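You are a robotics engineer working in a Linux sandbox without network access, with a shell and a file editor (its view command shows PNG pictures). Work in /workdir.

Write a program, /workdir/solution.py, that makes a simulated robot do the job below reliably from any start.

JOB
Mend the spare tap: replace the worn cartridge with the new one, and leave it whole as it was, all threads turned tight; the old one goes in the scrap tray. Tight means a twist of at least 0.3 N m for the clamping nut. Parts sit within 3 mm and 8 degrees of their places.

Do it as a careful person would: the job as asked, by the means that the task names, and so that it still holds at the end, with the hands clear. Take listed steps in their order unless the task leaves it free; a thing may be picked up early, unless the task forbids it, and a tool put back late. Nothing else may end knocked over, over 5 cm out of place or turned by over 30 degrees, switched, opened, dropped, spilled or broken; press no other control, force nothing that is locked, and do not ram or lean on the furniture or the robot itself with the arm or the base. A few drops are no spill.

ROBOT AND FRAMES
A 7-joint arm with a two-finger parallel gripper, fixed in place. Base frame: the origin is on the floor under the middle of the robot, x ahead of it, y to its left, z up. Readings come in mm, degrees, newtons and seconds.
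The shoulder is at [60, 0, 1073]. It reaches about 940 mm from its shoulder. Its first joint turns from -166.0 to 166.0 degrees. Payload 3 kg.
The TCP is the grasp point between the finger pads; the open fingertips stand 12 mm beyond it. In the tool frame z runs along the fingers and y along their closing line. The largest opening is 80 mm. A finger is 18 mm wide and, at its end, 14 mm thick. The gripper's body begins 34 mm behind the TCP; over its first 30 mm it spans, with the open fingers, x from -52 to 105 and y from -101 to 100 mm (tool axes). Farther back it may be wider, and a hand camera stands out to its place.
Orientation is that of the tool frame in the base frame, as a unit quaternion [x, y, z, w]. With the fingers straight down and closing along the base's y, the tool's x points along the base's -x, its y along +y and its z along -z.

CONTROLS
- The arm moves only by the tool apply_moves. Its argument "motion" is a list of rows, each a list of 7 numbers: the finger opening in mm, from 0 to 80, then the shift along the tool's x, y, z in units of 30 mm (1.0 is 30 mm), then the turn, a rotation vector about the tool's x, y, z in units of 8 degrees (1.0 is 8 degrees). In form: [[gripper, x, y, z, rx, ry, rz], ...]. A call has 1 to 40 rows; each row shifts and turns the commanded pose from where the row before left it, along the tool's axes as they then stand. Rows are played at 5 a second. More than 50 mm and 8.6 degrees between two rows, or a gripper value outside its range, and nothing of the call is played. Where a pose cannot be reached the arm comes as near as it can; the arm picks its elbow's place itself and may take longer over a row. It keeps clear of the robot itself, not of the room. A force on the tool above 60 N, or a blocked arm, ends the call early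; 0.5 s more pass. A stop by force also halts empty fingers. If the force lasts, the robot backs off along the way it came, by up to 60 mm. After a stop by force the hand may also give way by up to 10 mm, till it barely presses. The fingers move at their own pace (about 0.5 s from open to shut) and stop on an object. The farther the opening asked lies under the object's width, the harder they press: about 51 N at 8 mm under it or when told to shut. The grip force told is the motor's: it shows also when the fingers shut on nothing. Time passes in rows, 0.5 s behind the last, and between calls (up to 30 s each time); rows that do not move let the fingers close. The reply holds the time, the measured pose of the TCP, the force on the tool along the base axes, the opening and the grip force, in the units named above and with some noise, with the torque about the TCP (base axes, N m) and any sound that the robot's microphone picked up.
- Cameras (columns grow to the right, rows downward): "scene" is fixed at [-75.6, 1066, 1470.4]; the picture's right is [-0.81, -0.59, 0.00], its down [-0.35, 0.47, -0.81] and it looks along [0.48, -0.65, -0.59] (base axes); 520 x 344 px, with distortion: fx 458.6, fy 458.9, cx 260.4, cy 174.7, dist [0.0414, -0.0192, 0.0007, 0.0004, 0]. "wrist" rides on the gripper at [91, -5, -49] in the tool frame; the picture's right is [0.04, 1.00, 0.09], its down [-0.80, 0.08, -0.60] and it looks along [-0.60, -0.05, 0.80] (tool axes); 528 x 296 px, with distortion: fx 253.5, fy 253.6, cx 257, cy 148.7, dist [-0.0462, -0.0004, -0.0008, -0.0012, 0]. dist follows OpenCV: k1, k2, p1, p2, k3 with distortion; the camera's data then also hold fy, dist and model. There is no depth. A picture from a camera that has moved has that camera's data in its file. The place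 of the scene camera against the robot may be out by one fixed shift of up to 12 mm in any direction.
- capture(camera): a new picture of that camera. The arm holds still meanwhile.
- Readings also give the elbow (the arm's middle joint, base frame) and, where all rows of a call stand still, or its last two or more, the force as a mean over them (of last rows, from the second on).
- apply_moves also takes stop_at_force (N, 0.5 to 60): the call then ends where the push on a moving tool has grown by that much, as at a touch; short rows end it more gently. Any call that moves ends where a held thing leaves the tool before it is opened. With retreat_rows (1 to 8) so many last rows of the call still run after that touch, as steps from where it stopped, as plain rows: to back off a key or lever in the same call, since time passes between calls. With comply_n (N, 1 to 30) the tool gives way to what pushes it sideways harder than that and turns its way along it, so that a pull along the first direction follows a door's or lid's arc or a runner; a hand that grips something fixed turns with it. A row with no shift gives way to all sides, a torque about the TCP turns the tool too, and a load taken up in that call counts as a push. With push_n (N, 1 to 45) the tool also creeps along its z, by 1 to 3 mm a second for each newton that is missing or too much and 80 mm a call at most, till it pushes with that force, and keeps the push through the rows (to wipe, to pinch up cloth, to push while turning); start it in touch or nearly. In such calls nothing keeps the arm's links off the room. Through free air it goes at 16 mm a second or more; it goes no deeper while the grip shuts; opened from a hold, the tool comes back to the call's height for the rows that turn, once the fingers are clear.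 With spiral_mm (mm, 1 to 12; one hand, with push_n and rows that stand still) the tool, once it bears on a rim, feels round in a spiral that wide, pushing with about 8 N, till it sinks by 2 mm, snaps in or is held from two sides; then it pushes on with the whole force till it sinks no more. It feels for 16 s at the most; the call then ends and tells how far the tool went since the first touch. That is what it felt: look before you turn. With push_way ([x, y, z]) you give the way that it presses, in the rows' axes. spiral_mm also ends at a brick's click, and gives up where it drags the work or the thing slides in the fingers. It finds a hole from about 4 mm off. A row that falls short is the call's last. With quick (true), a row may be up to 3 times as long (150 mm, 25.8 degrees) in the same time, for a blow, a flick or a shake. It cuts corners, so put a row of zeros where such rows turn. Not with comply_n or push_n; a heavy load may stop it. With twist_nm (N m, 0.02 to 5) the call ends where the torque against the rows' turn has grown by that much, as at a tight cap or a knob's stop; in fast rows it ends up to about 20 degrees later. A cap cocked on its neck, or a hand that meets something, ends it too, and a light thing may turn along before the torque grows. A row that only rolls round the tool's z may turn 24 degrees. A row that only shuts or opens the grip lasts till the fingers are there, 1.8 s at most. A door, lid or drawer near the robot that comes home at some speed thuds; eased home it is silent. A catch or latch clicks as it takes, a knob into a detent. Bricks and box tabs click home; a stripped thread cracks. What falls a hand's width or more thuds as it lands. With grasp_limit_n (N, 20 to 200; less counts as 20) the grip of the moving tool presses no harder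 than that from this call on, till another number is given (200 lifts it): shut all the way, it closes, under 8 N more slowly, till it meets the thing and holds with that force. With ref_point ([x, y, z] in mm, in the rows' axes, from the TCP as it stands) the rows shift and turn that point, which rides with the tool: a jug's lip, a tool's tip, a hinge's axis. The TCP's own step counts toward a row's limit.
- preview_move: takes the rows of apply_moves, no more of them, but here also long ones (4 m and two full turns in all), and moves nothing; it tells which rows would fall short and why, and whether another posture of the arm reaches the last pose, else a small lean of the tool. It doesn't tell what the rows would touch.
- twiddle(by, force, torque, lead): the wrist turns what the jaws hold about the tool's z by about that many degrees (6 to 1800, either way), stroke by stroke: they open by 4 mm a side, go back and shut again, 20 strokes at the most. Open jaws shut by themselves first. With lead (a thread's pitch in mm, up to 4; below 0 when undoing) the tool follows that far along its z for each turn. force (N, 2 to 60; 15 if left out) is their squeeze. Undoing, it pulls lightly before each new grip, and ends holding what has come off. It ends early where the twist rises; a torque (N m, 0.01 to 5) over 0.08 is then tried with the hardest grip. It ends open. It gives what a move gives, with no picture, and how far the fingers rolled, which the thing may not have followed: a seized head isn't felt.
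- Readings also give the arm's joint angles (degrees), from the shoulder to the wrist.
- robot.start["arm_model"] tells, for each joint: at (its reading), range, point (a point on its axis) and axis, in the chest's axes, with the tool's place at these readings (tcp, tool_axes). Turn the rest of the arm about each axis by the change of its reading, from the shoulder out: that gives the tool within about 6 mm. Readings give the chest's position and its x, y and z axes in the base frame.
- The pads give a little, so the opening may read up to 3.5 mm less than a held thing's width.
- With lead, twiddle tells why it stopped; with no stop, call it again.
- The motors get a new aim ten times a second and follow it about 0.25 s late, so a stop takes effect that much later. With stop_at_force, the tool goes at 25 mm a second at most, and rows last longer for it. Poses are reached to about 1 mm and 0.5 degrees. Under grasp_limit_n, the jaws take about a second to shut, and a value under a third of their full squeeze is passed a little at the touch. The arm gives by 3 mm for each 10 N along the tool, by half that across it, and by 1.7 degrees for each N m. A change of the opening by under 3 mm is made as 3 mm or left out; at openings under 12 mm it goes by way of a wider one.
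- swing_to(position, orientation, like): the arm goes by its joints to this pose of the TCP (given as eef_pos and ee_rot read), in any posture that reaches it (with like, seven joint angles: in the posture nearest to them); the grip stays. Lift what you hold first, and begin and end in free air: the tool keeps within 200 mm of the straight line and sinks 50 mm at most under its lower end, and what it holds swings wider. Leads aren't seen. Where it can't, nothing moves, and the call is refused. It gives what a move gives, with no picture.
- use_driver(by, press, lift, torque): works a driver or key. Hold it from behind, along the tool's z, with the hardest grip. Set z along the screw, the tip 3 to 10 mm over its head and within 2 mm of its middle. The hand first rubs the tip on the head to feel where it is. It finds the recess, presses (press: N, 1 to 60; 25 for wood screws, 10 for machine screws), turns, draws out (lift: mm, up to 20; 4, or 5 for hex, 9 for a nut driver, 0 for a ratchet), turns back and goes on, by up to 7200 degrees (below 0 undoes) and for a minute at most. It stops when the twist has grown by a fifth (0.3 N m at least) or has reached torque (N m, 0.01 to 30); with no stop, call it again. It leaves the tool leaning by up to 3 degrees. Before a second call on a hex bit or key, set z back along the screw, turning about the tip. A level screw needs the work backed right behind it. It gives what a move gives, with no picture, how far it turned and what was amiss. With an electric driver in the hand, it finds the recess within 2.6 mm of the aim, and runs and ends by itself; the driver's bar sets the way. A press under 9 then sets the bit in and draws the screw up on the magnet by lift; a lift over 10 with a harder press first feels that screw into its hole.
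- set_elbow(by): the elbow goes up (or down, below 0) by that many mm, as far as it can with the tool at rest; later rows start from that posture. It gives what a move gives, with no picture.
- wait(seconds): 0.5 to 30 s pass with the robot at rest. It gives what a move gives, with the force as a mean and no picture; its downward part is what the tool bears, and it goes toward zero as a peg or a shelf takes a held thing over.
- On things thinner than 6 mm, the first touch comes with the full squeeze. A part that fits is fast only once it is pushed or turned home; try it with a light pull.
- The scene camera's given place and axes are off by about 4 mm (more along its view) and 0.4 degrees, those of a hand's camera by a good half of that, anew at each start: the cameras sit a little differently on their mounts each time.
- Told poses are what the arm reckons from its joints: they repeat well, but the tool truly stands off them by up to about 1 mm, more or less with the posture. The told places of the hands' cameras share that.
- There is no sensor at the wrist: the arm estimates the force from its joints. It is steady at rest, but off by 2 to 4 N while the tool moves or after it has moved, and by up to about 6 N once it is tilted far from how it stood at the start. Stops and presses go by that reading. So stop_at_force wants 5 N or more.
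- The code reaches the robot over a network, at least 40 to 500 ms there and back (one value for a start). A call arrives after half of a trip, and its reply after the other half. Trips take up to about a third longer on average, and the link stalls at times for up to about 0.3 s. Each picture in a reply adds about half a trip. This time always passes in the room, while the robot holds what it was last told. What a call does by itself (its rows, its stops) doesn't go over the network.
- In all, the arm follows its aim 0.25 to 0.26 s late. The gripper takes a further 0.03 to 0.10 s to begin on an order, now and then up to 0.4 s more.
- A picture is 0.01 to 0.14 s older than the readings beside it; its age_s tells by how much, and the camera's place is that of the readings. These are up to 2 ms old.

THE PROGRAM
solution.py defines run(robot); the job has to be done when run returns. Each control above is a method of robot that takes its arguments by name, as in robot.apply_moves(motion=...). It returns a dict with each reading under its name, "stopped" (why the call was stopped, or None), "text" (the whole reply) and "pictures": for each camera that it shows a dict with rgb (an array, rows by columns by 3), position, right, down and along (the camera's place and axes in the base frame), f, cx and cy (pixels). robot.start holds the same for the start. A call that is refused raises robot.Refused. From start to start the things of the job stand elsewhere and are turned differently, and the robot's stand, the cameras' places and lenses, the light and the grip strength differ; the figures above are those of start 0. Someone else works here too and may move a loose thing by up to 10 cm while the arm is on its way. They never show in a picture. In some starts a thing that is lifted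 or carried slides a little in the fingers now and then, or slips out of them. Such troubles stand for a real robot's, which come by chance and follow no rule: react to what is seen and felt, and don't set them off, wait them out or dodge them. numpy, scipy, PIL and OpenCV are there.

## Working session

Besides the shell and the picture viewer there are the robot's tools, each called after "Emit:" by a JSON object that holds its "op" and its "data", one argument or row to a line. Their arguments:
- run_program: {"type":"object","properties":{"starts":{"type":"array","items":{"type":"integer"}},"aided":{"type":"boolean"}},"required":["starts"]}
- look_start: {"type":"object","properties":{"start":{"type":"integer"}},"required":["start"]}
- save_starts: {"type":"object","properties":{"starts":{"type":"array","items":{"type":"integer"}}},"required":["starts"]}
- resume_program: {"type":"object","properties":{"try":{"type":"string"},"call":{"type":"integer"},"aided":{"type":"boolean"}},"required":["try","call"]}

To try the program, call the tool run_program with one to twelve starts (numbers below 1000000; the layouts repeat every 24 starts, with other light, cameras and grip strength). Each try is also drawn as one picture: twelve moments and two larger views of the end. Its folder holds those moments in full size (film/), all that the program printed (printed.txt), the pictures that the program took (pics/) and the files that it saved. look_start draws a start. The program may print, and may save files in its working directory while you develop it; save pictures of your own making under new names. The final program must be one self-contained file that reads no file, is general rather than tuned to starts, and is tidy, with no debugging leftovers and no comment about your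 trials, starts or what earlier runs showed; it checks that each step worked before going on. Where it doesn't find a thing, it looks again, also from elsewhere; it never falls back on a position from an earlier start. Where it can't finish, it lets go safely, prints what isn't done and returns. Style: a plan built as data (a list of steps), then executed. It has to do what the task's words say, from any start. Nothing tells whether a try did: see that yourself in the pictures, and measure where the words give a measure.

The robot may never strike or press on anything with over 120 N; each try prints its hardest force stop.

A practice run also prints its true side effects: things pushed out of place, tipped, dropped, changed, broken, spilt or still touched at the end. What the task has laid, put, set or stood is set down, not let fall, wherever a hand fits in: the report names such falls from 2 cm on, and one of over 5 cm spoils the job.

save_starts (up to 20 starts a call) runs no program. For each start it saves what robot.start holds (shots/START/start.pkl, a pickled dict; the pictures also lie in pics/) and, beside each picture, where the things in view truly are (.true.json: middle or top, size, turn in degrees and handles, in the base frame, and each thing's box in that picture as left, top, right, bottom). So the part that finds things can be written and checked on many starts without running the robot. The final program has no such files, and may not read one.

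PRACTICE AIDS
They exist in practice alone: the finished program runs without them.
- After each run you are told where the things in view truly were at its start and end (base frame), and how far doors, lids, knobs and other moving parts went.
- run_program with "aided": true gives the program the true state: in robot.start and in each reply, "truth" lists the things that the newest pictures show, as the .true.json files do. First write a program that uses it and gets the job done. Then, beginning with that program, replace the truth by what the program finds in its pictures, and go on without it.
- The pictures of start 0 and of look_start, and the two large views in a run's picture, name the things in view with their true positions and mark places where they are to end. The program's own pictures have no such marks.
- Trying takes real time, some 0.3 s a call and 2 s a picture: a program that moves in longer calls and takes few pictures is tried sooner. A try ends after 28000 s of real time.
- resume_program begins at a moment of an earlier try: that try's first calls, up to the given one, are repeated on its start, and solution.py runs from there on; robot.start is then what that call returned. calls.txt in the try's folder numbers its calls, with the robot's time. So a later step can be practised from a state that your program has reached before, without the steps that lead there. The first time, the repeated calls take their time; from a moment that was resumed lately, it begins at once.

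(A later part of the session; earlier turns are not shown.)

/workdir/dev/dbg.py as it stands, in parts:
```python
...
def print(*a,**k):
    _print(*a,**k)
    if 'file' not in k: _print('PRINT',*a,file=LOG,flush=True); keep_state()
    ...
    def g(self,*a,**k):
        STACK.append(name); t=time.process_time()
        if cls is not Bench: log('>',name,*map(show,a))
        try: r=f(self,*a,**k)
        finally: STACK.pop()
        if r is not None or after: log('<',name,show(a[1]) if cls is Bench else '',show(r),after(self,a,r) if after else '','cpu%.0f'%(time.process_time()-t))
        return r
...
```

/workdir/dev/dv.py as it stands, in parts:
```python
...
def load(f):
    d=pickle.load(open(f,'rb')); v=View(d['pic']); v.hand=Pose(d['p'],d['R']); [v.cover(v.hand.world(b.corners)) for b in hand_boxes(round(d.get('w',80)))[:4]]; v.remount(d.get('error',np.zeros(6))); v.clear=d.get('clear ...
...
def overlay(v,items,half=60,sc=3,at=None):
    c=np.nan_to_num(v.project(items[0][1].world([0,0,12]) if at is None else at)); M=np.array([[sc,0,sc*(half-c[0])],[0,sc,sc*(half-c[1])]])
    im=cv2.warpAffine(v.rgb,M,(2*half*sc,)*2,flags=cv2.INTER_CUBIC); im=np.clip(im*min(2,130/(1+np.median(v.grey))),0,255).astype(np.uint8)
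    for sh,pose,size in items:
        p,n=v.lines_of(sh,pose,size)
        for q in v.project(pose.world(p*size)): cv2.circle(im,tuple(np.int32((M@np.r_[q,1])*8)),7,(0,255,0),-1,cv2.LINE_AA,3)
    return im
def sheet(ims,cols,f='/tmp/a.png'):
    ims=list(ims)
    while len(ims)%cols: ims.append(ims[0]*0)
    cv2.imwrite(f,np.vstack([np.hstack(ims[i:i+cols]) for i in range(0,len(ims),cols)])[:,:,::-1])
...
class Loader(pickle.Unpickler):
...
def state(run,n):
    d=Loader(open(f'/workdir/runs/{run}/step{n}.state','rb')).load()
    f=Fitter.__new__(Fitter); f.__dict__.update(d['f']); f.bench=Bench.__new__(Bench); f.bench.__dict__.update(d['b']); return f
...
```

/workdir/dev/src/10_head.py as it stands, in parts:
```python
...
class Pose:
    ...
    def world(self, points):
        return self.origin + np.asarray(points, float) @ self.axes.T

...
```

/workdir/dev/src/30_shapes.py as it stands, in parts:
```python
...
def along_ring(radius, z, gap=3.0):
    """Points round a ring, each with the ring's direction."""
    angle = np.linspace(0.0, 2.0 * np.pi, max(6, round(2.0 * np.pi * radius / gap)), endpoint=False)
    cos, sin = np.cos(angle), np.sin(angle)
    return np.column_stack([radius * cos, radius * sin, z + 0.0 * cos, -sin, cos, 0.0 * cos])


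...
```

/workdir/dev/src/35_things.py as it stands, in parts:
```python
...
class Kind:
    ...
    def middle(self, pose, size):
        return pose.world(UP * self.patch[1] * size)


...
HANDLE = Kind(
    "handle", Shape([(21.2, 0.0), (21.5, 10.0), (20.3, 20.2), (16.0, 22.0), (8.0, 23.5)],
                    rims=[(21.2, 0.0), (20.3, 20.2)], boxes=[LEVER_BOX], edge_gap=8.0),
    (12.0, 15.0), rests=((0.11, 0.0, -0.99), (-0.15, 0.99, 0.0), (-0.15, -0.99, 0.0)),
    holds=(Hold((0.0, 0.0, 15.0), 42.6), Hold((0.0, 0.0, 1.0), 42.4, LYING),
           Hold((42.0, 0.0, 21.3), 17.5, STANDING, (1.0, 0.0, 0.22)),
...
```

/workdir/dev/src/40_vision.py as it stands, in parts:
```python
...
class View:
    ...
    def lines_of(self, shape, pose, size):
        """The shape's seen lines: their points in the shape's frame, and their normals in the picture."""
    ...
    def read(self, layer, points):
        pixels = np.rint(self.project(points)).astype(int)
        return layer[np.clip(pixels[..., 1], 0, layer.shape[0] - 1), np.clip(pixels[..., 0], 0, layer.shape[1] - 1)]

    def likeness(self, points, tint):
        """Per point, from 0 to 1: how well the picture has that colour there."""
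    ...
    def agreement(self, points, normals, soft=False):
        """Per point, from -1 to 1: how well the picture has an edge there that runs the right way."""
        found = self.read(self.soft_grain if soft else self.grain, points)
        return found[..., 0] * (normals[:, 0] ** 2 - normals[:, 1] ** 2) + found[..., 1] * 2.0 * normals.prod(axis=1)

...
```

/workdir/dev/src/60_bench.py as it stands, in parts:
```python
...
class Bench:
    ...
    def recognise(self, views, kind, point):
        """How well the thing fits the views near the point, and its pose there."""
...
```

Emit:
{"op": "run_program", "data": {
  "starts": [14,16,18,19,20,21,22,23],
  "aided": true
}}

```text
start 14: the program ran to its end; ended at 2306 s after 831 calls; force stops 0; side effects: none; picture: runs/031_start14/film.png
truly, at the start (base frame, mm): new cartridge middle [108.0, 415.0, 773.0], turned 5.0 degrees; dome cover middle [59.0, 662.0, 855.0], turned -44.0 degrees; mixer handle middle [34.0, 636.0, 888.0], turned -44.0 degrees; scrap tray top [-3.0, 506.0, 746.0], turned -21.0 degrees; green mailer left inner wall middle [219.0, 282.0, 744.0], turned to 0.0 degrees (shut 90.0, open 0.0); green mailer left wall top middle [248.0, 265.0, 744.0], turned to 0.0 degrees (shut 90.0, open 0.0); dish soap bar middle [316.0, 484.0, 754.0], turned 57.0 degrees; green mailer left outer wall middle [279.0, 247.0, 744.0], turned to 0.0 degrees (shut 90.0, open 0.0); green mailer left back ear middle [331.0, 322.0, 744.0], turned to 0.0 degrees (shut 90.0, open 0.0); scrap tray middle [-3.0, 506.0, 752.0], turned -21.0 degrees; green mailer left front ear middle [239.0, 164.0, 744.0], turned to -0.0 degrees (shut 90.0, open 0.0)
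truly, at the end (base frame, mm): new cartridge middle [58.0, 662.0, 854.0], turned -45.0 degrees; dome cover middle [59.0, 662.0, 855.0], turned -44.0 degrees; mixer handle middle [120.0, 499.0, 761.0], turned -43.0 degrees; worn cartridge middle [-2.0, 505.0, 777.0], turned -38.0 degrees; scrap tray top [-3.0, 507.0, 746.0], turned -21.0 degrees; spare tap leaflet middle [197.0, 800.0, 875.0], turned -36.0 degrees; scrap tray middle [-3.0, 507.0, 752.0], turned -21.0 degrees; dish soap bar middle [316.0, 484.0, 754.0], turned 57.0 degrees
truly, parts that move: green mailer left inner wall turns from 90 (shut) to 0 (open) degrees: 0 at the start, 0 to 0 on the way, 0 at the end; green mailer left wall top turns from 90 (shut) to 0 (open) degrees: 0 at the start, 0 to 0 on the way, 0 at the end; green mailer left outer wall turns from 90 (shut) to 0 (open) degrees: 0 at the start, 0 to 0 on the way, 0 at the end; green mailer left back ear turns from 90 (shut) to 0 (open) degrees: 0 at the start, 0 to 0 on the way, 0 at the end; green mailer left front ear turns from 90 (shut) to 0 (open) degrees: -0 at the start, -0 to -0 on the way, -0 at the end; green mailer left lid wing turns from 90 (shut) to 0 (open) degrees: 0 at the start, 0 to 0 on the way, 0 at the end; green mailer back wall turns from 90 (shut) to 0 (open) degrees: -0 at the start, -0 to -0 on the way, -0 at the end; green mailer lid turns from 90 (shut) to 0 (open) degrees: -0 at the start, -0 to -0 on the way, -0 at the end
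the nut bore a twist of 0.63 N m
looking for the handle
looking for the handle
press the handle on: the handle is nowhere to be seen
looking for the handle
looking for the handle
press the handle on: the handle is nowhere to be seen
looking for the handle
looking for the handle
press the handle on: the handle is nowhere to be seen
looking for the handle
looking for the handle
press the handle on: the handle is nowhere to be seen
looking for the handle
looking for the handle
press the handle on: the handle is nowhere to be seen
looking for the handle
looking for the handle
press the handle on: the handle is nowhere to be seen
not done: press the handle on; take the hand away

start 16: the program ran to its end; ended at 747 s after 362 calls; force stops 0; side effects: none; picture: runs/031_start16/film.png
truly, at the start (base frame, mm): new cartridge middle [453.0, 522.0, 775.0], turned -119.0 degrees; dome cover middle [600.0, 446.0, 854.0], turned -100.0 degrees; mixer handle middle [566.0, 452.0, 887.0], turned -100.0 degrees; scrap tray top [444.0, 259.0, 749.0], turned -137.0 degrees; scrap tray middle [444.0, 259.0, 755.0], turned -137.0 degrees; green mailer left inner wall middle [443.0, 100.0, 747.0], turned to 0.0 degrees (shut 90.0, open 0.0); green mailer left wall top middle [434.0, 67.0, 747.0], turned to 0.0 degrees (shut 90.0, open 0.0)
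truly, at the end (base frame, mm): dome cover middle [600.0, 446.0, 854.0], turned -100.0 degrees; mixer handle middle [566.0, 452.0, 887.0], turned -100.0 degrees; worn cartridge middle [443.0, 260.0, 779.0], turned -109.0 degrees; scrap tray top [445.0, 259.0, 749.0], turned -137.0 degrees; spare tap leaflet middle [756.0, 362.0, 878.0], turned -98.0 degrees; scrap tray middle [445.0, 259.0, 755.0], turned -137.0 degrees
truly, parts that move: green mailer left inner wall turns from 90 (shut) to 0 (open) degrees: 0 at the start, 0 to 0 on the way, 0 at the end; green mailer left wall top turns from 90 (shut) to 0 (open) degrees: 0 at the start, 0 to 0 on the way, 0 at the end; green mailer left outer wall turns from 90 (shut) to 0 (open) degrees: 0 at the start, 0 to 0 on the way, 0 at the end; green mailer left front ear turns from 90 (shut) to 0 (open) degrees: -0 at the start, -0 to -0 on the way, -0 at the end; green mailer left back ear turns from 90 (shut) to 0 (open) degrees: 0 at the start, 0 to 0 on the way, 0 at the end; green mailer left lid wing turns from 90 (shut) to 0 (open) degrees: 0 at the start, 0 to 0 on the way, 0 at the end; green mailer front wall turns from 90 (shut) to 0 (open) degrees: 0 at the start, 0 to 0 on the way, 0 at the end
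the nut bore a twist of 0.62 N m
the tap is mended

start 18: the program ran to its end; ended at 680 s after 328 calls; force stops 0; side effects: none; picture: runs/031_start18/film.png
truly, at the start (base frame, mm): new cartridge middle [278.0, 425.0, 766.0], turned 76.0 degrees; dome cover middle [457.0, 528.0, 846.0], turned -76.0 degrees; mixer handle middle [423.0, 520.0, 878.0], turned -76.0 degrees; scrap tray top [493.0, 368.0, 741.0], turned -57.0 degrees; green mailer left front ear middle [418.0, 148.0, 738.0], turned to -0.0 degrees (shut 90.0, open 0.0); green mailer front wall middle [422.0, 21.0, 738.0], turned to 0.0 degrees (shut 90.0, open 0.0); green mailer left outer wall middle [509.0, 160.0, 738.0], turned to 0.0 degrees (shut 90.0, open 0.0); green mailer left wall top middle [508.0, 195.0, 738.0], turned to 0.0 degrees (shut 90.0, open 0.0); green mailer left inner wall middle [507.0, 229.0, 738.0], turned to 0.0 degrees (shut 90.0, open 0.0); green mailer middle [515.0, 25.0, 738.0], turned -88.0 degrees; green mailer left back ear middle [601.0, 156.0, 738.0], turned to 0.0 degrees (shut 90.0, open 0.0); green mailer right front ear middle [429.0, -106.0, 738.0], turned to -0.0 degrees (shut 90.0, open 0.0); green mailer back wall middle [608.0, 29.0, 738.0], turned to -0.0 degrees (shut 90.0, open 0.0); scrap tray middle [493.0, 368.0, 748.0], turned -57.0 degrees; dish soap bar middle [621.0, 299.0, 748.0], turned 43.0 degrees; green mailer right outer wall middle [521.0, -110.0, 738.0], turned to 0.0 degrees (shut 90.0, open 0.0)
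truly, at the end (base frame, mm): dome cover middle [457.0, 528.0, 846.0], turned -76.0 degrees; mixer handle middle [423.0, 520.0, 878.0], turned -76.0 degrees; worn cartridge middle [493.0, 369.0, 770.0], turned -77.0 degrees; scrap tray top [493.0, 368.0, 741.0], turned -57.0 degrees; spare tap leaflet middle [672.0, 594.0, 869.0], turned -75.0 degrees; scrap tray middle [493.0, 368.0, 748.0], turned -57.0 degrees; dish soap bar middle [621.0, 299.0, 748.0], turned 43.0 degrees; green mailer left inner wall middle [507.0, 229.0, 738.0], turned to 0.0 degrees (shut 90.0, open 0.0); green mailer left wall top middle [508.0, 195.0, 738.0], turned to 0.0 degrees (shut 90.0, open 0.0)
truly, parts that move: green mailer left front ear turns from 90 (shut) to 0 (open) degrees: -0 at the start, -0 to -0 on the way, -0 at the end; green mailer front wall turns from 90 (shut) to 0 (open) degrees: 0 at the start, 0 to 0 on the way, 0 at the end; green mailer left outer wall turns from 90 (shut) to 0 (open) degrees: 0 at the start, 0 to 0 on the way, 0 at the end; green mailer left wall top turns from 90 (shut) to 0 (open) degrees: 0 at the start, 0 to 0 on the way, 0 at the end; green mailer left inner wall turns from 90 (shut) to 0 (open) degrees: 0 at the start, 0 to 0 on the way, 0 at the end; green mailer left back ear turns from 90 (shut) to 0 (open) degrees: 0 at the start, 0 to 0 on the way, 0 at the end; green mailer right front ear turns from 90 (shut) to 0 (open) degrees: -0 at the start, -0 to -0 on the way, -0 at the end; green mailer back wall turns from 90 (shut) to 0 (open) degrees: -0 at the start, -0 to -0 on the way, -0 at the end
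the nut bore a twist of 0.73 N m
the tap is mended

start 19: the program ran to its end; ended at 777 s after 330 calls; force stops 0; side effects: none; picture: runs/031_start19/film.png
truly, at the start (base frame, mm): new cartridge middle [462.0, 439.0, 770.0], turned 167.0 degrees; dome cover middle [573.0, 569.0, 848.0], turned -82.0 degrees; mixer handle middle [539.0, 564.0, 880.0], turned -82.0 degrees; scrap tray top [593.0, 379.0, 745.0], turned -69.0 degrees; green mailer left inner wall middle [538.0, 185.0, 742.0], turned to 0.0 degrees (shut 90.0, open 0.0); green mailer left wall top middle [546.0, 152.0, 742.0], turned to 0.0 degrees (shut 90.0, open 0.0); scrap tray middle [593.0, 379.0, 751.0], turned -69.0 degrees; green mailer left outer wall middle [555.0, 118.0, 742.0], turned to 0.0 degrees (shut 90.0, open 0.0)
truly, at the end (base frame, mm): dome cover middle [573.0, 569.0, 848.0], turned -82.0 degrees; mixer handle middle [539.0, 564.0, 880.0], turned -82.0 degrees; worn cartridge middle [591.0, 383.0, 774.0], turned -80.0 degrees; scrap tray top [593.0, 379.0, 745.0], turned -69.0 degrees; spare tap leaflet middle [824.0, 604.0, 874.0], turned -90.0 degrees; scrap tray middle [593.0, 379.0, 751.0], turned -69.0 degrees; dish soap bar middle [755.0, 297.0, 752.0], turned 60.0 degrees
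truly, parts that move: green mailer left inner wall turns from 90 (shut) to 0 (open) degrees: 0 at the start, 0 to 0 on the way, 0 at the end; green mailer left wall top turns from 90 (shut) to 0 (open) degrees: 0 at the start, 0 to 0 on the way, 0 at the end; green mailer left outer wall turns from 90 (shut) to 0 (open) degrees: 0 at the start, 0 to 0 on the way, 0 at the end; green mailer left back ear turns from 90 (shut) to 0 (open) degrees: 0 at the start, 0 to 0 on the way, 0 at the end; green mailer left front ear turns from 90 (shut) to 0 (open) degrees: -0 at the start, -0 to -0 on the way, -0 at the end; green mailer left lid wing turns from 90 (shut) to 0 (open) degrees: 0 at the start, 0 to 0 on the way, 0 at the end; green mailer front wall turns from 90 (shut) to 0 (open) degrees: 0 at the start, 0 to 0 on the way, 0 at the end; green mailer back wall turns from 90 (shut) to 0 (open) degrees: -0 at the start, -0 to -0 on the way, -0 at the end
the nut bore a twist of 0.81 N m
the tap is mended

start 20: the program ran to its end; ended at 757 s after 330 calls; force stops 0; side effects: none; picture: runs/031_start20/film.png
truly, at the start (base frame, mm): new cartridge middle [225.0, 309.0, 761.0], turned -117.0 degrees; dome cover middle [212.0, 624.0, 842.0], turned -57.0 degrees; mixer handle middle [182.0, 605.0, 875.0], turned -57.0 degrees; scrap tray top [299.0, 460.0, 735.0], turned -70.0 degrees; spare tap leaflet middle [370.0, 704.0, 864.0], turned -60.0 degrees; scrap tray middle [299.0, 460.0, 742.0], turned -70.0 degrees
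truly, at the end (base frame, mm): dome cover middle [212.0, 624.0, 842.0], turned -56.0 degrees; mixer handle middle [181.0, 606.0, 875.0], turned -60.0 degrees; worn cartridge middle [298.0, 460.0, 765.0], turned -57.0 degrees; scrap tray top [299.0, 460.0, 735.0], turned -70.0 degrees; spare tap leaflet middle [370.0, 704.0, 864.0], turned -60.0 degrees; scrap tray middle [299.0, 460.0, 742.0], turned -70.0 degrees
truly, parts that move: green mailer left inner wall turns from 90 (shut) to 0 (open) degrees: 0 at the start, 0 to 0 on the way, 0 at the end; green mailer left wall top turns from 90 (shut) to 0 (open) degrees: 0 at the start, 0 to 0 on the way, 0 at the end; green mailer left front ear turns from 90 (shut) to 0 (open) degrees: -0 at the start, -0 to -0 on the way, -0 at the end; green mailer left outer wall turns from 90 (shut) to 0 (open) degrees: 0 at the start, 0 to 0 on the way, 0 at the end; green mailer left back ear turns from 90 (shut) to 0 (open) degrees: 0 at the start, 0 to 0 on the way, 0 at the end; green mailer left lid wing turns from 90 (shut) to 0 (open) degrees: 0 at the start, 0 to 0 on the way, 0 at the end; green mailer front wall turns from 90 (shut) to 0 (open) degrees: 0 at the start, 0 to 0 on the way, 0 at the end; green mailer back wall turns from 90 (shut) to 0 (open) degrees: -0 at the start, -0 to -0 on the way, -0 at the end
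the nut bore a twist of 0.76 N m
the tap is mended

start 21: the program ran to its end; ended at 750 s after 359 calls; force stops 0; side effects: none; picture: runs/031_start21/film.png
truly, at the start (base frame, mm): new cartridge middle [414.0, 298.0, 769.0], turned 0.0 degrees; dome cover middle [503.0, 552.0, 850.0], turned -82.0 degrees; mixer handle middle [467.0, 547.0, 883.0], turned -82.0 degrees; scrap tray top [393.0, 433.0, 742.0], turned 109.0 degrees
truly, at the end (base frame, mm): dome cover middle [503.0, 552.0, 850.0], turned -82.0 degrees; mixer handle middle [467.0, 547.0, 883.0], turned -81.0 degrees; worn cartridge middle [391.0, 433.0, 772.0], turned -82.0 degrees; scrap tray top [393.0, 433.0, 742.0], turned 109.0 degrees; spare tap leaflet middle [735.0, 592.0, 871.0], turned -86.0 degrees; scrap tray middle [393.0, 433.0, 749.0], turned 109.0 degrees; dish soap bar middle [595.0, 257.0, 760.0], turned -24.0 degrees; green mailer left inner wall middle [485.0, 234.0, 739.0], turned to 0.0 degrees (shut 90.0, open 0.0)
truly, parts that move: green mailer left inner wall turns from 90 (shut) to 0 (open) degrees: 0 at the start, 0 to 0 on the way, 0 at the end; green mailer left wall top turns from 90 (shut) to 0 (open) degrees: 0 at the start, 0 to 0 on the way, 0 at the end; green mailer left front ear turns from 90 (shut) to 0 (open) degrees: -0 at the start, -0 to -0 on the way, -0 at the end; green mailer left outer wall turns from 90 (shut) to 0 (open) degrees: 0 at the start, 0 to 0 on the way, 0 at the end; green mailer left back ear turns from 90 (shut) to 0 (open) degrees: 0 at the start, 0 to 0 on the way, 0 at the end; green mailer front wall turns from 90 (shut) to 0 (open) degrees: 0 at the start, 0 to 0 on the way, 0 at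 the end; green mailer left lid wing turns from 90 (shut) to 0 (open) degrees: 0 at the start, 0 to 0 on the way, 0 at the end; green mailer back wall turns from 90 (shut) to 0 (open) degrees: -0 at the start, -0 to -0 on the way, -0 at the end
the nut bore a twist of 0.73 N m
the tap is mended

start 22: the program ran to its end; ended at 680 s after 335 calls; force stops 0; side effects: none; picture: runs/031_start22/film.png
truly, at the start (base frame, mm): new cartridge middle [27.0, 493.0, 778.0], turned -90.0 degrees; dome cover middle [86.0, 694.0, 859.0], turned -50.0 degrees; mixer handle middle [59.0, 671.0, 892.0], turned -50.0 degrees; scrap tray top [175.0, 557.0, 752.0], turned -171.0 degrees; green mailer back wall middle [418.0, 263.0, 749.0], turned to -0.0 degrees (shut 90.0, open 0.0); green mailer left back ear middle [318.0, 341.0, 749.0], turned to 0.0 degrees (shut 90.0, open 0.0)
truly, at the end (base frame, mm): dome cover middle [86.0, 694.0, 859.0], turned -49.0 degrees; mixer handle middle [59.0, 671.0, 892.0], turned -49.0 degrees; worn cartridge middle [174.0, 558.0, 782.0], turned -50.0 degrees; scrap tray top [175.0, 558.0, 752.0], turned -171.0 degrees; spare tap leaflet middle [280.0, 846.0, 881.0], turned -49.0 degrees; scrap tray middle [175.0, 558.0, 758.0], turned -171.0 degrees; dish soap bar middle [370.0, 548.0, 760.0], turned 39.0 degrees
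truly, parts that move: green mailer back wall turns from 90 (shut) to 0 (open) degrees: -0 at the start, -0 to -0 on the way, -0 at the end; green mailer left back ear turns from 90 (shut) to 0 (open) degrees: 0 at the start, 0 to 0 on the way, 0 at the end; green mailer left inner wall turns from 90 (shut) to 0 (open) degrees: 0 at the start, 0 to 0 on the way, 0 at the end; green mailer left wall top turns from 90 (shut) to 0 (open) degrees: 0 at the start, 0 to 0 on the way, 0 at the end; green mailer left outer wall turns from 90 (shut) to 0 (open) degrees: 0 at the start, 0 to 0 on the way, 0 at the end; green mailer left lid wing turns from 90 (shut) to 0 (open) degrees: 0 at the start, 0 to 0 on the way, 0 at the end; green mailer left front ear turns from 90 (shut) to 0 (open) degrees: -0 at the start, -0 to -0 on the way, -0 at the end; green mailer lid turns from 90 (shut) to 0 (open) degrees: -0 at the start, -0 to -0 on the way, -0 at the end
the nut bore a twist of 0.64 N m
the tap is mended

start 23: the program ran to its end; ended at 718 s after 333 calls; force stops 0; side effects: none; picture: runs/031_start23/film.png
truly, at the start (base frame, mm): new cartridge middle [206.0, 469.0, 773.0], turned 160.0 degrees; dome cover middle [246.0, 638.0, 855.0], turned -59.0 degrees; mixer handle middle [215.0, 620.0, 889.0], turned -59.0 degrees; scrap tray top [111.0, 526.0, 747.0], turned 122.0 degrees; dish soap bar middle [464.0, 376.0, 779.0], turned -74.0 degrees
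truly, at the end (base frame, mm): dome cover middle [246.0, 638.0, 855.0], turned -59.0 degrees; mixer handle middle [214.0, 620.0, 889.0], turned -60.0 degrees; worn cartridge middle [110.0, 526.0, 777.0], turned -60.0 degrees; scrap tray top [111.0, 526.0, 747.0], turned 122.0 degrees; spare tap leaflet middle [422.0, 703.0, 875.0], turned -65.0 degrees; scrap tray middle [111.0, 526.0, 754.0], turned 122.0 degrees; dish soap bar middle [464.0, 376.0, 779.0], turned -74.0 degrees
truly, parts that move: green mailer left inner wall turns from 90 (shut) to 0 (open) degrees: 0 at the start, 0 to 0 on the way, 0 at the end; green mailer left wall top turns from 90 (shut) to 0 (open) degrees: 0 at the start, 0 to 0 on the way, 0 at the end; green mailer left outer wall turns from 90 (shut) to 0 (open) degrees: 0 at the start, 0 to 0 on the way, 0 at the end; green mailer left front ear turns from 90 (shut) to 0 (open) degrees: -0 at the start, -0 to -0 on the way, -0 at the end; green mailer left back ear turns from 90 (shut) to 0 (open) degrees: 0 at the start, 0 to 0 on the way, 0 at the end; green mailer left lid wing turns from 90 (shut) to 0 (open) degrees: 0 at the start, 0 to 0 on the way, 0 at the end; green mailer front wall turns from 90 (shut) to 0 (open) degrees: 0 at the start, 0 to 0 on the way, 0 at the end; green mailer back wall turns from 90 (shut) to 0 (open) degrees: -0 at the start, -0 to -0 on the way, -0 at the end
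the nut bore a twist of 0.81 N m
the tap is mended
```

```bash
cd /workdir/dev; grep -h "< recognise handle" ../runs/031_start14/log.txt | head -2; for s in 16 18 19 20 21 22 23; do grep -h "< recognise handle" ../runs/031_start$s/log.txt | tail -1 | cut -c20-25 | tr '\n' ' '; done; echo
cat > h8.py <<'EOF'
from dv import *
run='031_start14'; b=state(run,9).bench; fs=sorted(glob.glob(f'/workdir/runs/{run}/*_locate.pkl')); n=Loader(open(f'/workdir/runs/{run}/step9.state','rb')).load()['n']
W=[load(f) for f in fs if int(f.split('/')[-1][:3])>n][:4]; p=b.places[HANDLE]
m,p=b.recognise(W,HANDLE,HANDLE.middle(p,b.size)); print(m,p.origin,p.heading,p.tilt)
for v in W:
    pts,n=v.lines_of(HANDLE.shape,p,b.size); a=v.agreement(p.world(pts*b.size),n); r=p.world(along_ring(12,15,6)[:,:3])
    print(a.mean(),v.likeness(r,None).mean(),np.median(v.read(v.tint,r),axis=0),v.faint**.5)
sheet([overlay(v,[(HANDLE.shape,p,b.size)][:i%2],half=80,sc=2,at=p.world([30,0,15])) for i,v in enumerate(W)],4)
EOF
python h8.py
```

```text
< recognise handle (0.35, [148.4 525.9 742.9] h-134.2 t0)  cpu6
< recognise handle (0.39, [147.3 524.7 742.9] h-133.2 t0)  cpu8
(0.51, (0.59, (0.46, (0.49, (0.57, (0.41, (0.54, 
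0.3498737836526256 [148.41 525.86 742.91] -134.1726642435013 3.7215130446689415e-06
0.49691157061005986 1.0 [ 0.02 -0.08] 0.012
0.3674791883112839 1.0 [ 0.04 -0.05] 0.012
0.3664911529031651 1.0 [ 0. -0.] 0.012
0.44232694261675953 1.0 [ 0.01 -0.02] 0.012
```

View /tmp/a.png

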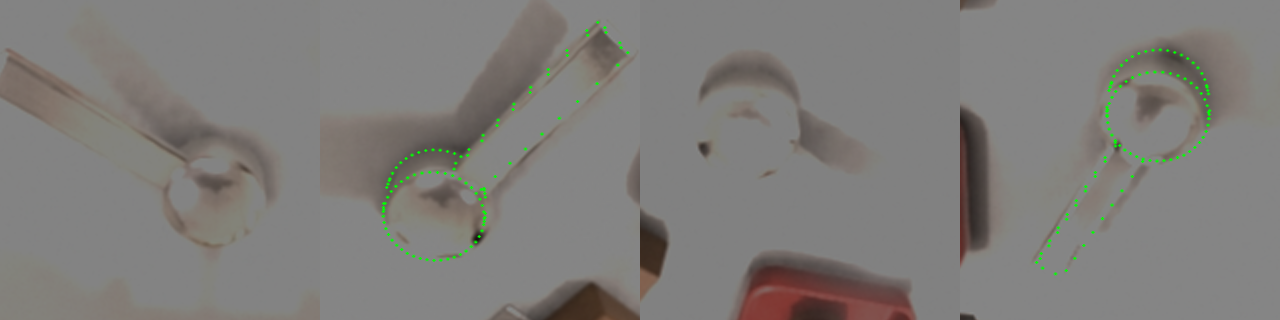

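```bash
cd /workdir/dev; cat > h9.py <<'EOF'
from dv import *
import os
for run in sorted(os.listdir('../runs')):
    if run[:3] not in('023','025','031'): continue
    fs=sorted(glob.glob(f'/workdir/runs/{run}/*_locate.pkl'))[:24]
    if not fs: continue
    G=[pickle.load(open(f,'rb'))['pic']['rgb'][60:180,190:330] for f in fs]
    print(run[4:],'med %3.0f'%np.median(G),'sat',' '.join('%.1f'%np.mean([(g.min(axis=2)>248).mean() for g in G[i:i+4]]) for i in range(0,len(G),4)),end=' | ')
fs=sorted(glob.glob('/workdir/runs/031_start14/*_locate.pkl'))
sheet([pickle.load(open(fs[i],'rb'))['pic']['rgb'] for i in (17,22)],2)
EOF
python h9.py
```

```text
start11 med 164 sat 0.0 0.0 0.0 0.0 0.0 0.0 | start17 med 148 sat 0.0 0.0 0.0 0.0 0.0 0.0 | start6 med  99 sat 0.0 0.0 0.0 0.0 0.0 0.0 | start7 med 153 sat 0.0 0.0 0.0 0.0 0.0 0.0 | start8 med 104 sat 0.0 0.0 0.0 0.0 0.0 0.0 | start0 med 107 sat 0.0 0.0 0.0 0.0 0.0 0.0 | start12 med 127 sat 0.0 0.0 0.0 0.0 0.0 0.0 | start13 med 112 sat 0.0 0.0 0.0 0.0 0.0 0.0 | start14 med 254 sat 0.5 0.6 0.5 0.6 0.6 0.6 | start15 med 113 sat 0.0 0.0 0.0 0.0 0.0 0.0 | start16 med 108 sat 0.0 0.0 0.0 0.0 0.0 0.0 | start17 med 141 sat 0.0 0.0 0.0 0.0 0.0 0.0 | start9 med 135 sat 0.0 0.0 0.0 0.0 0.0 0.0 | start14 med 253 sat 0.2 0.2 0.7 0.7 0.6 0.6 | start16 med 107 sat 0.0 0.0 0.0 0.0 0.0 0.0 | start18 med 110 sat 0.0 0.0 0.0 0.0 0.0 0.0 | start19 med 125 sat 0.0 0.0 0.0 0.0 0.0 0.0 | start20 med 109 sat 0.0 0.0 0.0 0.0 0.0 0.0 | start21 med 102 sat 0.0 0.0 0.0 0.0 0.0 0.0 | start22 med 102 sat 0.0 0.0 0.0 0.0 0.0 0.0 | start23 med 176 sat 0.0 0.0 0.0 0.0 0.0 0.0 | 
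```

View /tmp/a.png

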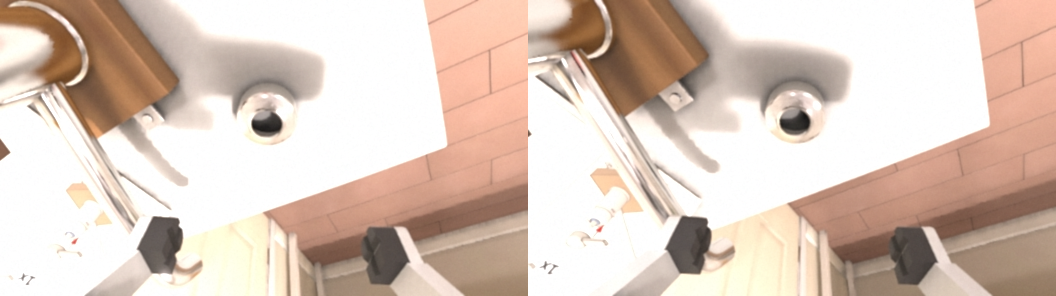

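```bash
cd /workdir/dev; ls; wc -l src/*.py; cat mk.sh; cat ed.py
```

```text
c1.py
cal.pkl
cal0.npy
dbg.py
dr.sh
dv.py
e1.py
e2.py
e3.py
e4.py
e5.py
e6.py
e7.py
e8.py
ed.py
g1.py
g2.py
g3.py
g4.py
h1.py
h2.py
h3.py
h4.py
h5.py
h6.py
h7.py
h8.py
h9.py
k.py
k2.py
k3.py
k4.py
k5.py
lib0.py
mk.sh
mont.py
rs.py
rs_.py
sm.sh
src
t1.py
t2.py
t3.py
t4.py
vis0.py
x1.py
x2.py
x3.py
x4.py
x5.py
  108 src/10_head.py
  194 src/20_arm.py
  108 src/30_shapes.py
   82 src/35_things.py
  125 src/40_vision.py
   97 src/50_search.py
  141 src/60_bench.py
  275 src/70_worker.py
  325 src/80_job.py
 1455 total
#!/bin/sh
cd /workdir/dev; cat src/*.py "$@" > ../solution.py; python -m py_compile ../solution.py && wc -l ../solution.py
import re,glob
def F(n): return glob.glob(f'/workdir/dev/src/{n}_*.py')[0] if isinstance(n,int) else '/workdir/dev/'+n
def sub(n,a,b):
    s=open(F(n)).read(); assert s.count(a)==1,(s.count(a),a); open(F(n),'w').write(s.replace(a,b))
def fn(n,name,text):
    """replace (or delete) a function or method"""
    s=open(F(n)).read(); m=re.search(r'^( *)def %s\(.*\n(?:(?:\1 +.*)?\n)*'%name,s,re.M); assert m,name
    tail=m.group(0)[len(m.group(0).rstrip('\n')):]
    open(F(n),'w').write(s[:m.start()]+(text.strip('\n')+tail if text else '')+s[m.end():])
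```

```bash
cd /workdir/dev; cat src/10_head.py src/20_arm.py src/30_shapes.py
```

```text
"""Mend the spare tap: take it apart, swap the cartridge and put it together again.

Lengths are in mm and angles in degrees. A heading is an angle about the vertical, from the base's x.
"""
from dataclasses import dataclass, replace
from functools import cached_property, lru_cache
from itertools import product

import cv2
import numpy as np
from scipy.ndimage import distance_transform_edt, gaussian_filter, label, map_coordinates, maximum_filter
from scipy.optimize import least_squares
from scipy.spatial import KDTree
from scipy.spatial.transform import Rotation

UP = np.array([0.0, 0.0, 1.0])
SHOULDER = np.array([60.0, 0.0, 1073.0])
ARM_LENGTH = 708.0      # from the shoulder to the wrist, with the elbow still a little bent
HAND_LENGTH = 207.0     # from the wrist to the TCP
USUAL_TABLE = 740.0     # only aims the first look; the table's height is then measured
FINGERTIP = 12.0        # beyond the TCP
GIVE = 0.15             # of the arm across the tool, for each newton
CELL = 5.0              # of the maps of the table
SURE = 0.38             # the least match at which a thing counts as seen


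class Trouble(Exception):
    """A step did not work."""


# ---------------------------------------------------------------- geometry

def wrap(angle):
    return (angle + 180.0) % 360.0 - 180.0


def toward(heading):
    return np.array([np.cos(np.radians(heading)), np.sin(np.radians(heading)), 0.0])


def heading_of(vector):
    return float(np.degrees(np.arctan2(vector[1], vector[0])))


def turn(vector):
    """The rotation matrix of a rotation vector."""
    return Rotation.from_rotvec(vector, degrees=True).as_matrix()


def turn_of(matrix):
    """The rotation vector of a rotation matrix."""
    return Rotation.from_matrix(matrix).as_rotvec(degrees=True)


def at_height(point, z):
    return np.array([point[0], point[1], z])


def grid(*axes):
    return np.stack(np.meshgrid(*axes, indexing="ij"), axis=-1).reshape(-1, len(axes))


def span(reach, gap):
    """Even steps from -reach to reach."""
    return gap * np.arange(-round(reach / gap), round(reach / gap) + 1)


def hand_down(heading, lean=0.0):
    """Tool axes with the fingers down and the camera toward the heading; lean swings the fingers that way."""
    return np.column_stack([toward(heading), toward(heading - 90.0), -UP]) @ turn([0.0, lean, 0.0])


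@dataclass(frozen=True)
class Pose:
    """Where a thing is: the middle of its foot, and its axes (x to its front, z along it)."""
    origin: np.ndarray
    axes: np.ndarray

    @staticmethod
    def upright(origin, heading=0.0):
        return Pose(np.asarray(origin, float), turn(UP * heading))

    @property
    def heading(self):
        return heading_of(self.axes[:, 0])

    @property
    def tilt(self):
        return float(np.degrees(np.arccos(np.clip(self.axes[2, 2], -1.0, 1.0))))

    def world(self, points):
        return self.origin + np.asarray(points, float) @ self.axes.T

    def local(self, points):
        return (np.asarray(points, float) - self.origin) @ self.axes

    def shifted(self, vector):
        return Pose(self.origin + vector, self.axes)

    def spun(self, angle):
        return Pose(self.origin, self.axes @ turn(UP * angle))

    def __matmul__(self, other):
        return Pose(self.world(other.origin), self.axes @ other.axes)

    def inverse(self):
        return Pose(-self.origin @ self.axes, self.axes.T)



# ---------------------------------------------------------------- the arm

def wrist_middle(point):
    """The hand's heading that has the last joint about in the middle of its range, over this point."""
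    return heading_of(point - SHOULDER) + 225.0


def facing(hand):
    """The heading of a hand, however it leans."""
    return heading_of(hand.axes[:, 1]) + 90.0


def winding(hand):
    return wrap(facing(hand) - wrist_middle(hand.origin))


def stretch(hand):
    """How far the wrist is from the shoulder."""
    wrist = hand.local(SHOULDER) + [0.0, 0.0, HAND_LENGTH]
    return np.hypot(np.hypot(wrist[0], wrist[1]) - 88.0, wrist[2])


def bent_back(hand):
    """About how far the hand is bent outward, past the line of the forearm."""
    wrist = hand.world([0.0, 0.0, -HAND_LENGTH]) - SHOULDER
    length, fingers = np.linalg.norm(wrist), hand.axes[:, 2]
    forearm = np.degrees(np.arccos(-wrist[2] / length)) - np.interp(length, [350.0, 600.0, 720.0], [52.0, 30.0, 0.0])
    return np.degrees(np.arctan2(fingers @ toward(heading_of(wrist)), -fingers[2])) - forearm


def in_reach(*hands):
    return all(235.0 < stretch(hand) < ARM_LENGTH and abs(winding(hand)) < 142.0 and bent_back(hand) < 5.0
               for hand in hands)


def drawn_in(hand):
    """The hand, brought toward the robot if the arm is too short for it."""
    return hand.shifted(toward(heading_of(SHOULDER - hand.origin)) * max(0.0, stretch(hand) - ARM_LENGTH))


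def between(here, there, step, wound=0.0):
    """Poses along a straight line; a large turn goes the way round that the last joint allows."""
    first = wrist_middle(here.origin) + wound + wrap(winding(here) - wound)
    last = wrist_middle(there.origin) + winding(there)
    if abs(wrap(last - first)) < 20.0:
        last = first + wrap(last - first)
    ends = [np.r_[pose.origin, heading, turn_of(hand_down(heading).T @ pose.axes)]
            for pose, heading in ((here, first), (there, last))]
    change = ends[1] - ends[0]
    count = int(np.ceil(max(1.0, np.linalg.norm(change[:3]) / step, np.linalg.norm(change[3:]) / 7.5)))
    return [Pose(row[:3], hand_down(row[3]) @ turn(row[4:])) for row in np.linspace(*ends, count + 1)[1:]]


def row_of(change):
    """A small change of the hand's pose, in the units of the controls."""
    return np.r_[change.origin / 30.0, turn_of(change.axes) / 8.0]


class Arm:
    """The robot's controls, in base-frame poses."""

    def __init__(self, robot):
        self.robot = robot
        self.reply = robot.start
        self.roll_range = robot.start["arm_model"]["range"][6]
        self.opening = 80.0
        self.least_width = -np.inf      # fingers that close further have lost their hold

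    @property
    def pose(self):
        return Pose(np.array(self.reply["eef_pos"], float), Rotation.from_quat(self.reply["ee_rot"]).as_matrix())

    @property
    def height(self):
        return self.reply["eef_pos"][2]

    @property
    def width(self):
        return self.reply["width"]

    @property
    def force(self):
        return np.array(self.reply.get("mean force", self.reply["force"]), float)

    @property
    def twist(self):
        """With how many N m the hand turns what it holds clockwise, seen from above."""
        return self.reply["torque"][2]

    @property
    def wound(self):
        """How far the last joint has the hand turned from the middle of its range, anticlockwise from above."""
        return np.mean(self.roll_range) - self.reply["joint angles"][6]

    def call(self, control, **arguments):
        """Tells whether the call was stopped early."""
        try:
            self.reply = getattr(self.robot, control)(**arguments)
        except self.robot.Refused as refusal:
            raise Trouble(f"the robot refused: {refusal}") from refusal
        if "left the tool" in (self.reply["stopped"] or "") or self.width < self.least_width:
            self.least_width = -np.inf
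            raise Trouble("it slipped in the fingers")
        return bool(self.reply["stopped"])

    def play(self, rows, **options):
        """Plays rows of shift and turn; tells whether they were stopped early."""
        for first in range(0, len(rows), 40):
            motion = [[float(value) for value in (self.opening, *row)] for row in rows[first:first + 40]]
            if self.call("apply_moves", motion=motion, **options):
                return True
        return False

    def move(self, *poses, step=20.0, **options):
        """Goes along straight lines through free air."""
        way = [self.pose]
        for pose in poses:
            way += between(way[-1], pose, step, self.wound if len(way) == 1 else 0.0)
        stopped = self.play([row_of(here.inverse() @ there) for here, there in zip(way, way[1:])], **options)
        if stopped or np.linalg.norm(self.pose.origin - poses[-1].origin) > 18.0:
            raise Trouble(f"the arm did not get where it was sent ({self.reply['stopped'] or 'it fell short'})")

    def trim(self, pose, tolerance=1.0):
        """Works off the little that is left to a pose, unless something is in the way."""
        free = self.force
        for _ in range(10):
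            miss = self.pose.inverse() @ pose
            distance = np.linalg.norm(miss.origin * [1.0, 1.0, 0.5])
            there = distance < tolerance and np.linalg.norm(turn_of(miss.axes)) < 0.8
            if there or np.linalg.norm(self.force - free) > 8.0:
                break
            self.play([row_of(miss) * (1.0 if distance > 1.5 else 0.6)])

    def close_in(self, pose, tolerance=1.0):
        """Goes the last stretch to a pose, ready to stop at a touch."""
        self.move(pose, step=5.0, stop_at_force=12.0)
        self.trim(pose, tolerance)

    def rise(self, distance, step=15.0, **options):
        """Shifts the aim straight up or down, also in touch; tells whether it was stopped early."""
        count = max(1, int(np.ceil(abs(distance) / step)))
        return self.play([[*(self.pose.axes[2] * distance / count / 30.0), 0.0, 0.0, 0.0]] * count, **options)

    def touch(self, distance, force=7.0, step=2.0):
        """Goes down till something pushes back; tells whether anything did."""
        return self.rise(-distance, max(step, distance / 40.0 + 0.01), stop_at_force=force)

    def work(self, distance, force, step=3.5):
        """Pulls, or pushes (below zero), that far with up to that force, then eases off; tells whether it got there.

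        The arm bends aside under load, which would wedge a close fit: so each step steers back to the line.
        """
        line = aim = self.pose
        unloaded = self.force
        for _ in range(int((abs(distance) + force) / step) + 1):
            hand, load = self.pose, self.force - unloaded
            if (self.height - line.origin[2]) / distance >= 1.0 or abs(load[2]) >= force:
                break
            shift = at_height(0.9 * (line.origin - hand.origin + GIVE * load), np.copysign(step, distance))
            change = Pose(shift @ aim.axes, turn(0.5 * turn_of(hand.axes.T @ line.axes) * [1.0, 1.0, 0.0]))
            aim = self.pose if self.play([row_of(change)]) else aim @ change
        arrived = (self.height - line.origin[2]) / distance >= 1.0
        self.play([row_of(aim.inverse() @ self.pose) / 3.0] * 3)
        return arrived

    def roll(self, angle, step=23.0, **options):
        """Turns about the tool's z, clockwise from above; tells whether it was stopped early."""
        count = max(1, int(np.ceil(abs(angle) / step)))
        return self.play([[0.0, 0.0, 0.0, 0.0, 0.0, angle / count / 8.0]] * count, **options)

    def roll_left(self, way):
        """How far the last joint can still roll that way (+1 or -1)."""
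        return self.wound + way * (np.ptp(self.roll_range) / 2.0 - 18.0)

    @property
    def askew(self):
        """Whether the upper arm has wound itself up, which would in time run the first joint to its end."""
        return abs(self.reply["joint angles"][2]) > 50.0

    def unwind(self):
        self.call("set_elbow", by=200.0)
        if self.askew:
            joints = self.reply["joint angles"]
            like = [heading_of(self.pose.origin - SHOULDER), 0.0, 0.0, joints[3], 0.0, *joints[5:]]
            self.call("swing_to", position=self.reply["eef_pos"], orientation=self.reply["ee_rot"], like=like)

    def stay(self, rows=2, **options):
        return self.play([[0.0] * 6] * rows, **options)

    def fingers(self, opening, **options):
        self.opening = float(np.clip(opening, 0.0, 80.0))
        self.stay(3, **options)

# ---------------------------------------------------------------- shapes

@dataclass(frozen=True)
class Box:
    middle: tuple
    half: tuple
    slope: float = 0.0
    heading: float = 0.0

    @staticmethod
    def around(points):
        return Box((points.max(axis=0) + points.min(axis=0)) / 2.0, np.ptp(points, axis=0) / 2.0)

    @cached_property
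    def pose(self):
        return Pose(np.array(self.middle, float), turn(UP * self.heading) @ turn([0.0, -self.slope, 0.0]))

    @cached_property
    def corners(self):
        return self.pose.world(np.array(list(product((-1, 1), repeat=3))) * self.half)

    def skin(self, gap):
        """Points all over the faces."""
        points = grid(*(np.linspace(-half, half, 2 + int(2.0 * half / gap)) for half in self.half))
        return self.pose.world(points[np.isclose(np.abs(points), self.half).any(axis=1)])

    def distance(self, points):
        """How far the points are outside; below zero inside."""
        beyond = np.abs(self.pose.local(points)) - self.half
        return np.linalg.norm(np.maximum(beyond, 0.0), axis=-1) + np.minimum(beyond.max(axis=-1), 0.0)

    def edges(self):
        for along in range(3):
            for signs in ((-1, -1), (-1, 1), (1, -1), (1, 1)):
                yield [self.pose.world(np.insert(signs, along, end) * np.array(self.half)) for end in (-1, 1)]


def along_line(start, end, gap=3.0):
    """Points along a line, each with the line's direction."""
    length = np.linalg.norm(end - start)
    count = max(1, round(length / gap))
    points = start + np.outer((np.arange(count) + 0.5) / count, end - start)
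    return np.hstack([points, np.tile((end - start) / length, (count, 1))])


def along_ring(radius, z, gap=3.0):
    """Points round a ring, each with the ring's direction."""
    angle = np.linspace(0.0, 2.0 * np.pi, max(6, round(2.0 * np.pi * radius / gap)), endpoint=False)
    cos, sin = np.cos(angle), np.sin(angle)
    return np.column_stack([radius * cos, radius * sin, z + 0.0 * cos, -sin, cos, 0.0 * cos])


class Shape:
    """A turned body with boxes on it. Profiles are (radius, height), from the foot up; rims show as lines."""

    GRAIN = 4

    def __init__(self, outside=(), inside=(), rims=(), boxes=(), edge_gap=3.0):
        self.outside, self.boxes = np.array(outside, float).reshape(-1, 2), boxes
        self.body = Shape(outside, inside, rims) if boxes and rims else self
        self.section = np.zeros((160 * self.GRAIN, 32 * self.GRAIN), np.uint8)
        if outside:
            core = inside[::-1] or [(0.0, outside[-1][1]), (0.0, outside[0][1])]
            cv2.fillPoly(self.section, [np.int32((np.vstack([outside, core]) + [-0.3, 1.0]) * self.GRAIN)], 1)
        self.lines = np.vstack([along_ring(*rim) for rim in rims]
                               + [along_line(*edge, edge_gap) for box in boxes for edge in box.edges()])
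        rings = [ring for low, high in zip(outside, outside[1:])
                 for ring in np.linspace(low, high, 2 + int((high[1] - low[1]) / 6.0))]
        self.lumps = [np.vstack([along_ring(*ring, 6.0)[:, :3] for ring in rings])] if rings else []
        self.lumps += [box.skin(6.0) for box in boxes]
        self.skin = np.vstack(self.lumps)

    def contains(self, points):
        rows = np.clip((points[..., 2] + 1.0) * self.GRAIN, 0, self.section.shape[0] - 1)
        columns = np.minimum(np.hypot(points[..., 0], points[..., 1]) * self.GRAIN, self.section.shape[1] - 1)
        inside = self.section[rows.astype(int), columns.astype(int)] > 0
        for box in self.boxes:
            inside |= (np.abs(box.pose.local(points)) < box.half).all(axis=-1)
        return inside

    def hides(self, points, eye):
        rays = (eye - points) / np.linalg.norm(eye - points, axis=1, keepdims=True)
        return self.contains(points[:, None] + rays[:, None] * np.arange(1.5, 45.0, 1.2)[:, None]).any(axis=1)

    def drawing(self, eye):
        """Points and directions of the lines that an eye sees: rims, edges and the flanks' outlines."""
        lines = [self.lines]
        for low, high in zip(self.outside, self.outside[1:]):
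            outward = np.array([high[1] - low[1], low[0] - high[0]])
            reach = outward[0] * np.hypot(eye[0], eye[1])
            needed = outward @ low - outward[1] * eye[2]
            if abs(needed) < abs(reach):
                for side in (-1.0, 1.0):
                    way = toward(heading_of(eye) + side * np.degrees(np.arccos(needed / reach)))
                    lines.append(along_line(way * low[0] + UP * low[1], way * high[0] + UP * high[1]))
        lines = np.vstack(lines)
        return lines[~self.hides(lines[:, :3], eye)]



@lru_cache(maxsize=None)
def hand_boxes(opening):
    """The hand in its own frame: the fingers' tips and roots first, then body, side box, camera and wrist."""
    fingers = [Box((0.0, side * (opening / 2.0 + half[1]), z), half)
               for z, half in ((3.0, (9.0, 7.0, 9.0)), (-20.0, (11.0, 13.0, 14.0))) for side in (-1.0, 1.0)]
    return fingers + [Box((0.0, 0.0, -72.0), (30.0, 102.0, 38.0)), Box((-40.0, 0.0, -65.0), (14.0, 35.0, 21.0)),
                      Box((70.0, 0.0, -68.0), (42.0, 22.0, 22.0)), Box((0.0, 0.0, -220.0), (52.0, 52.0, 110.0))]
```

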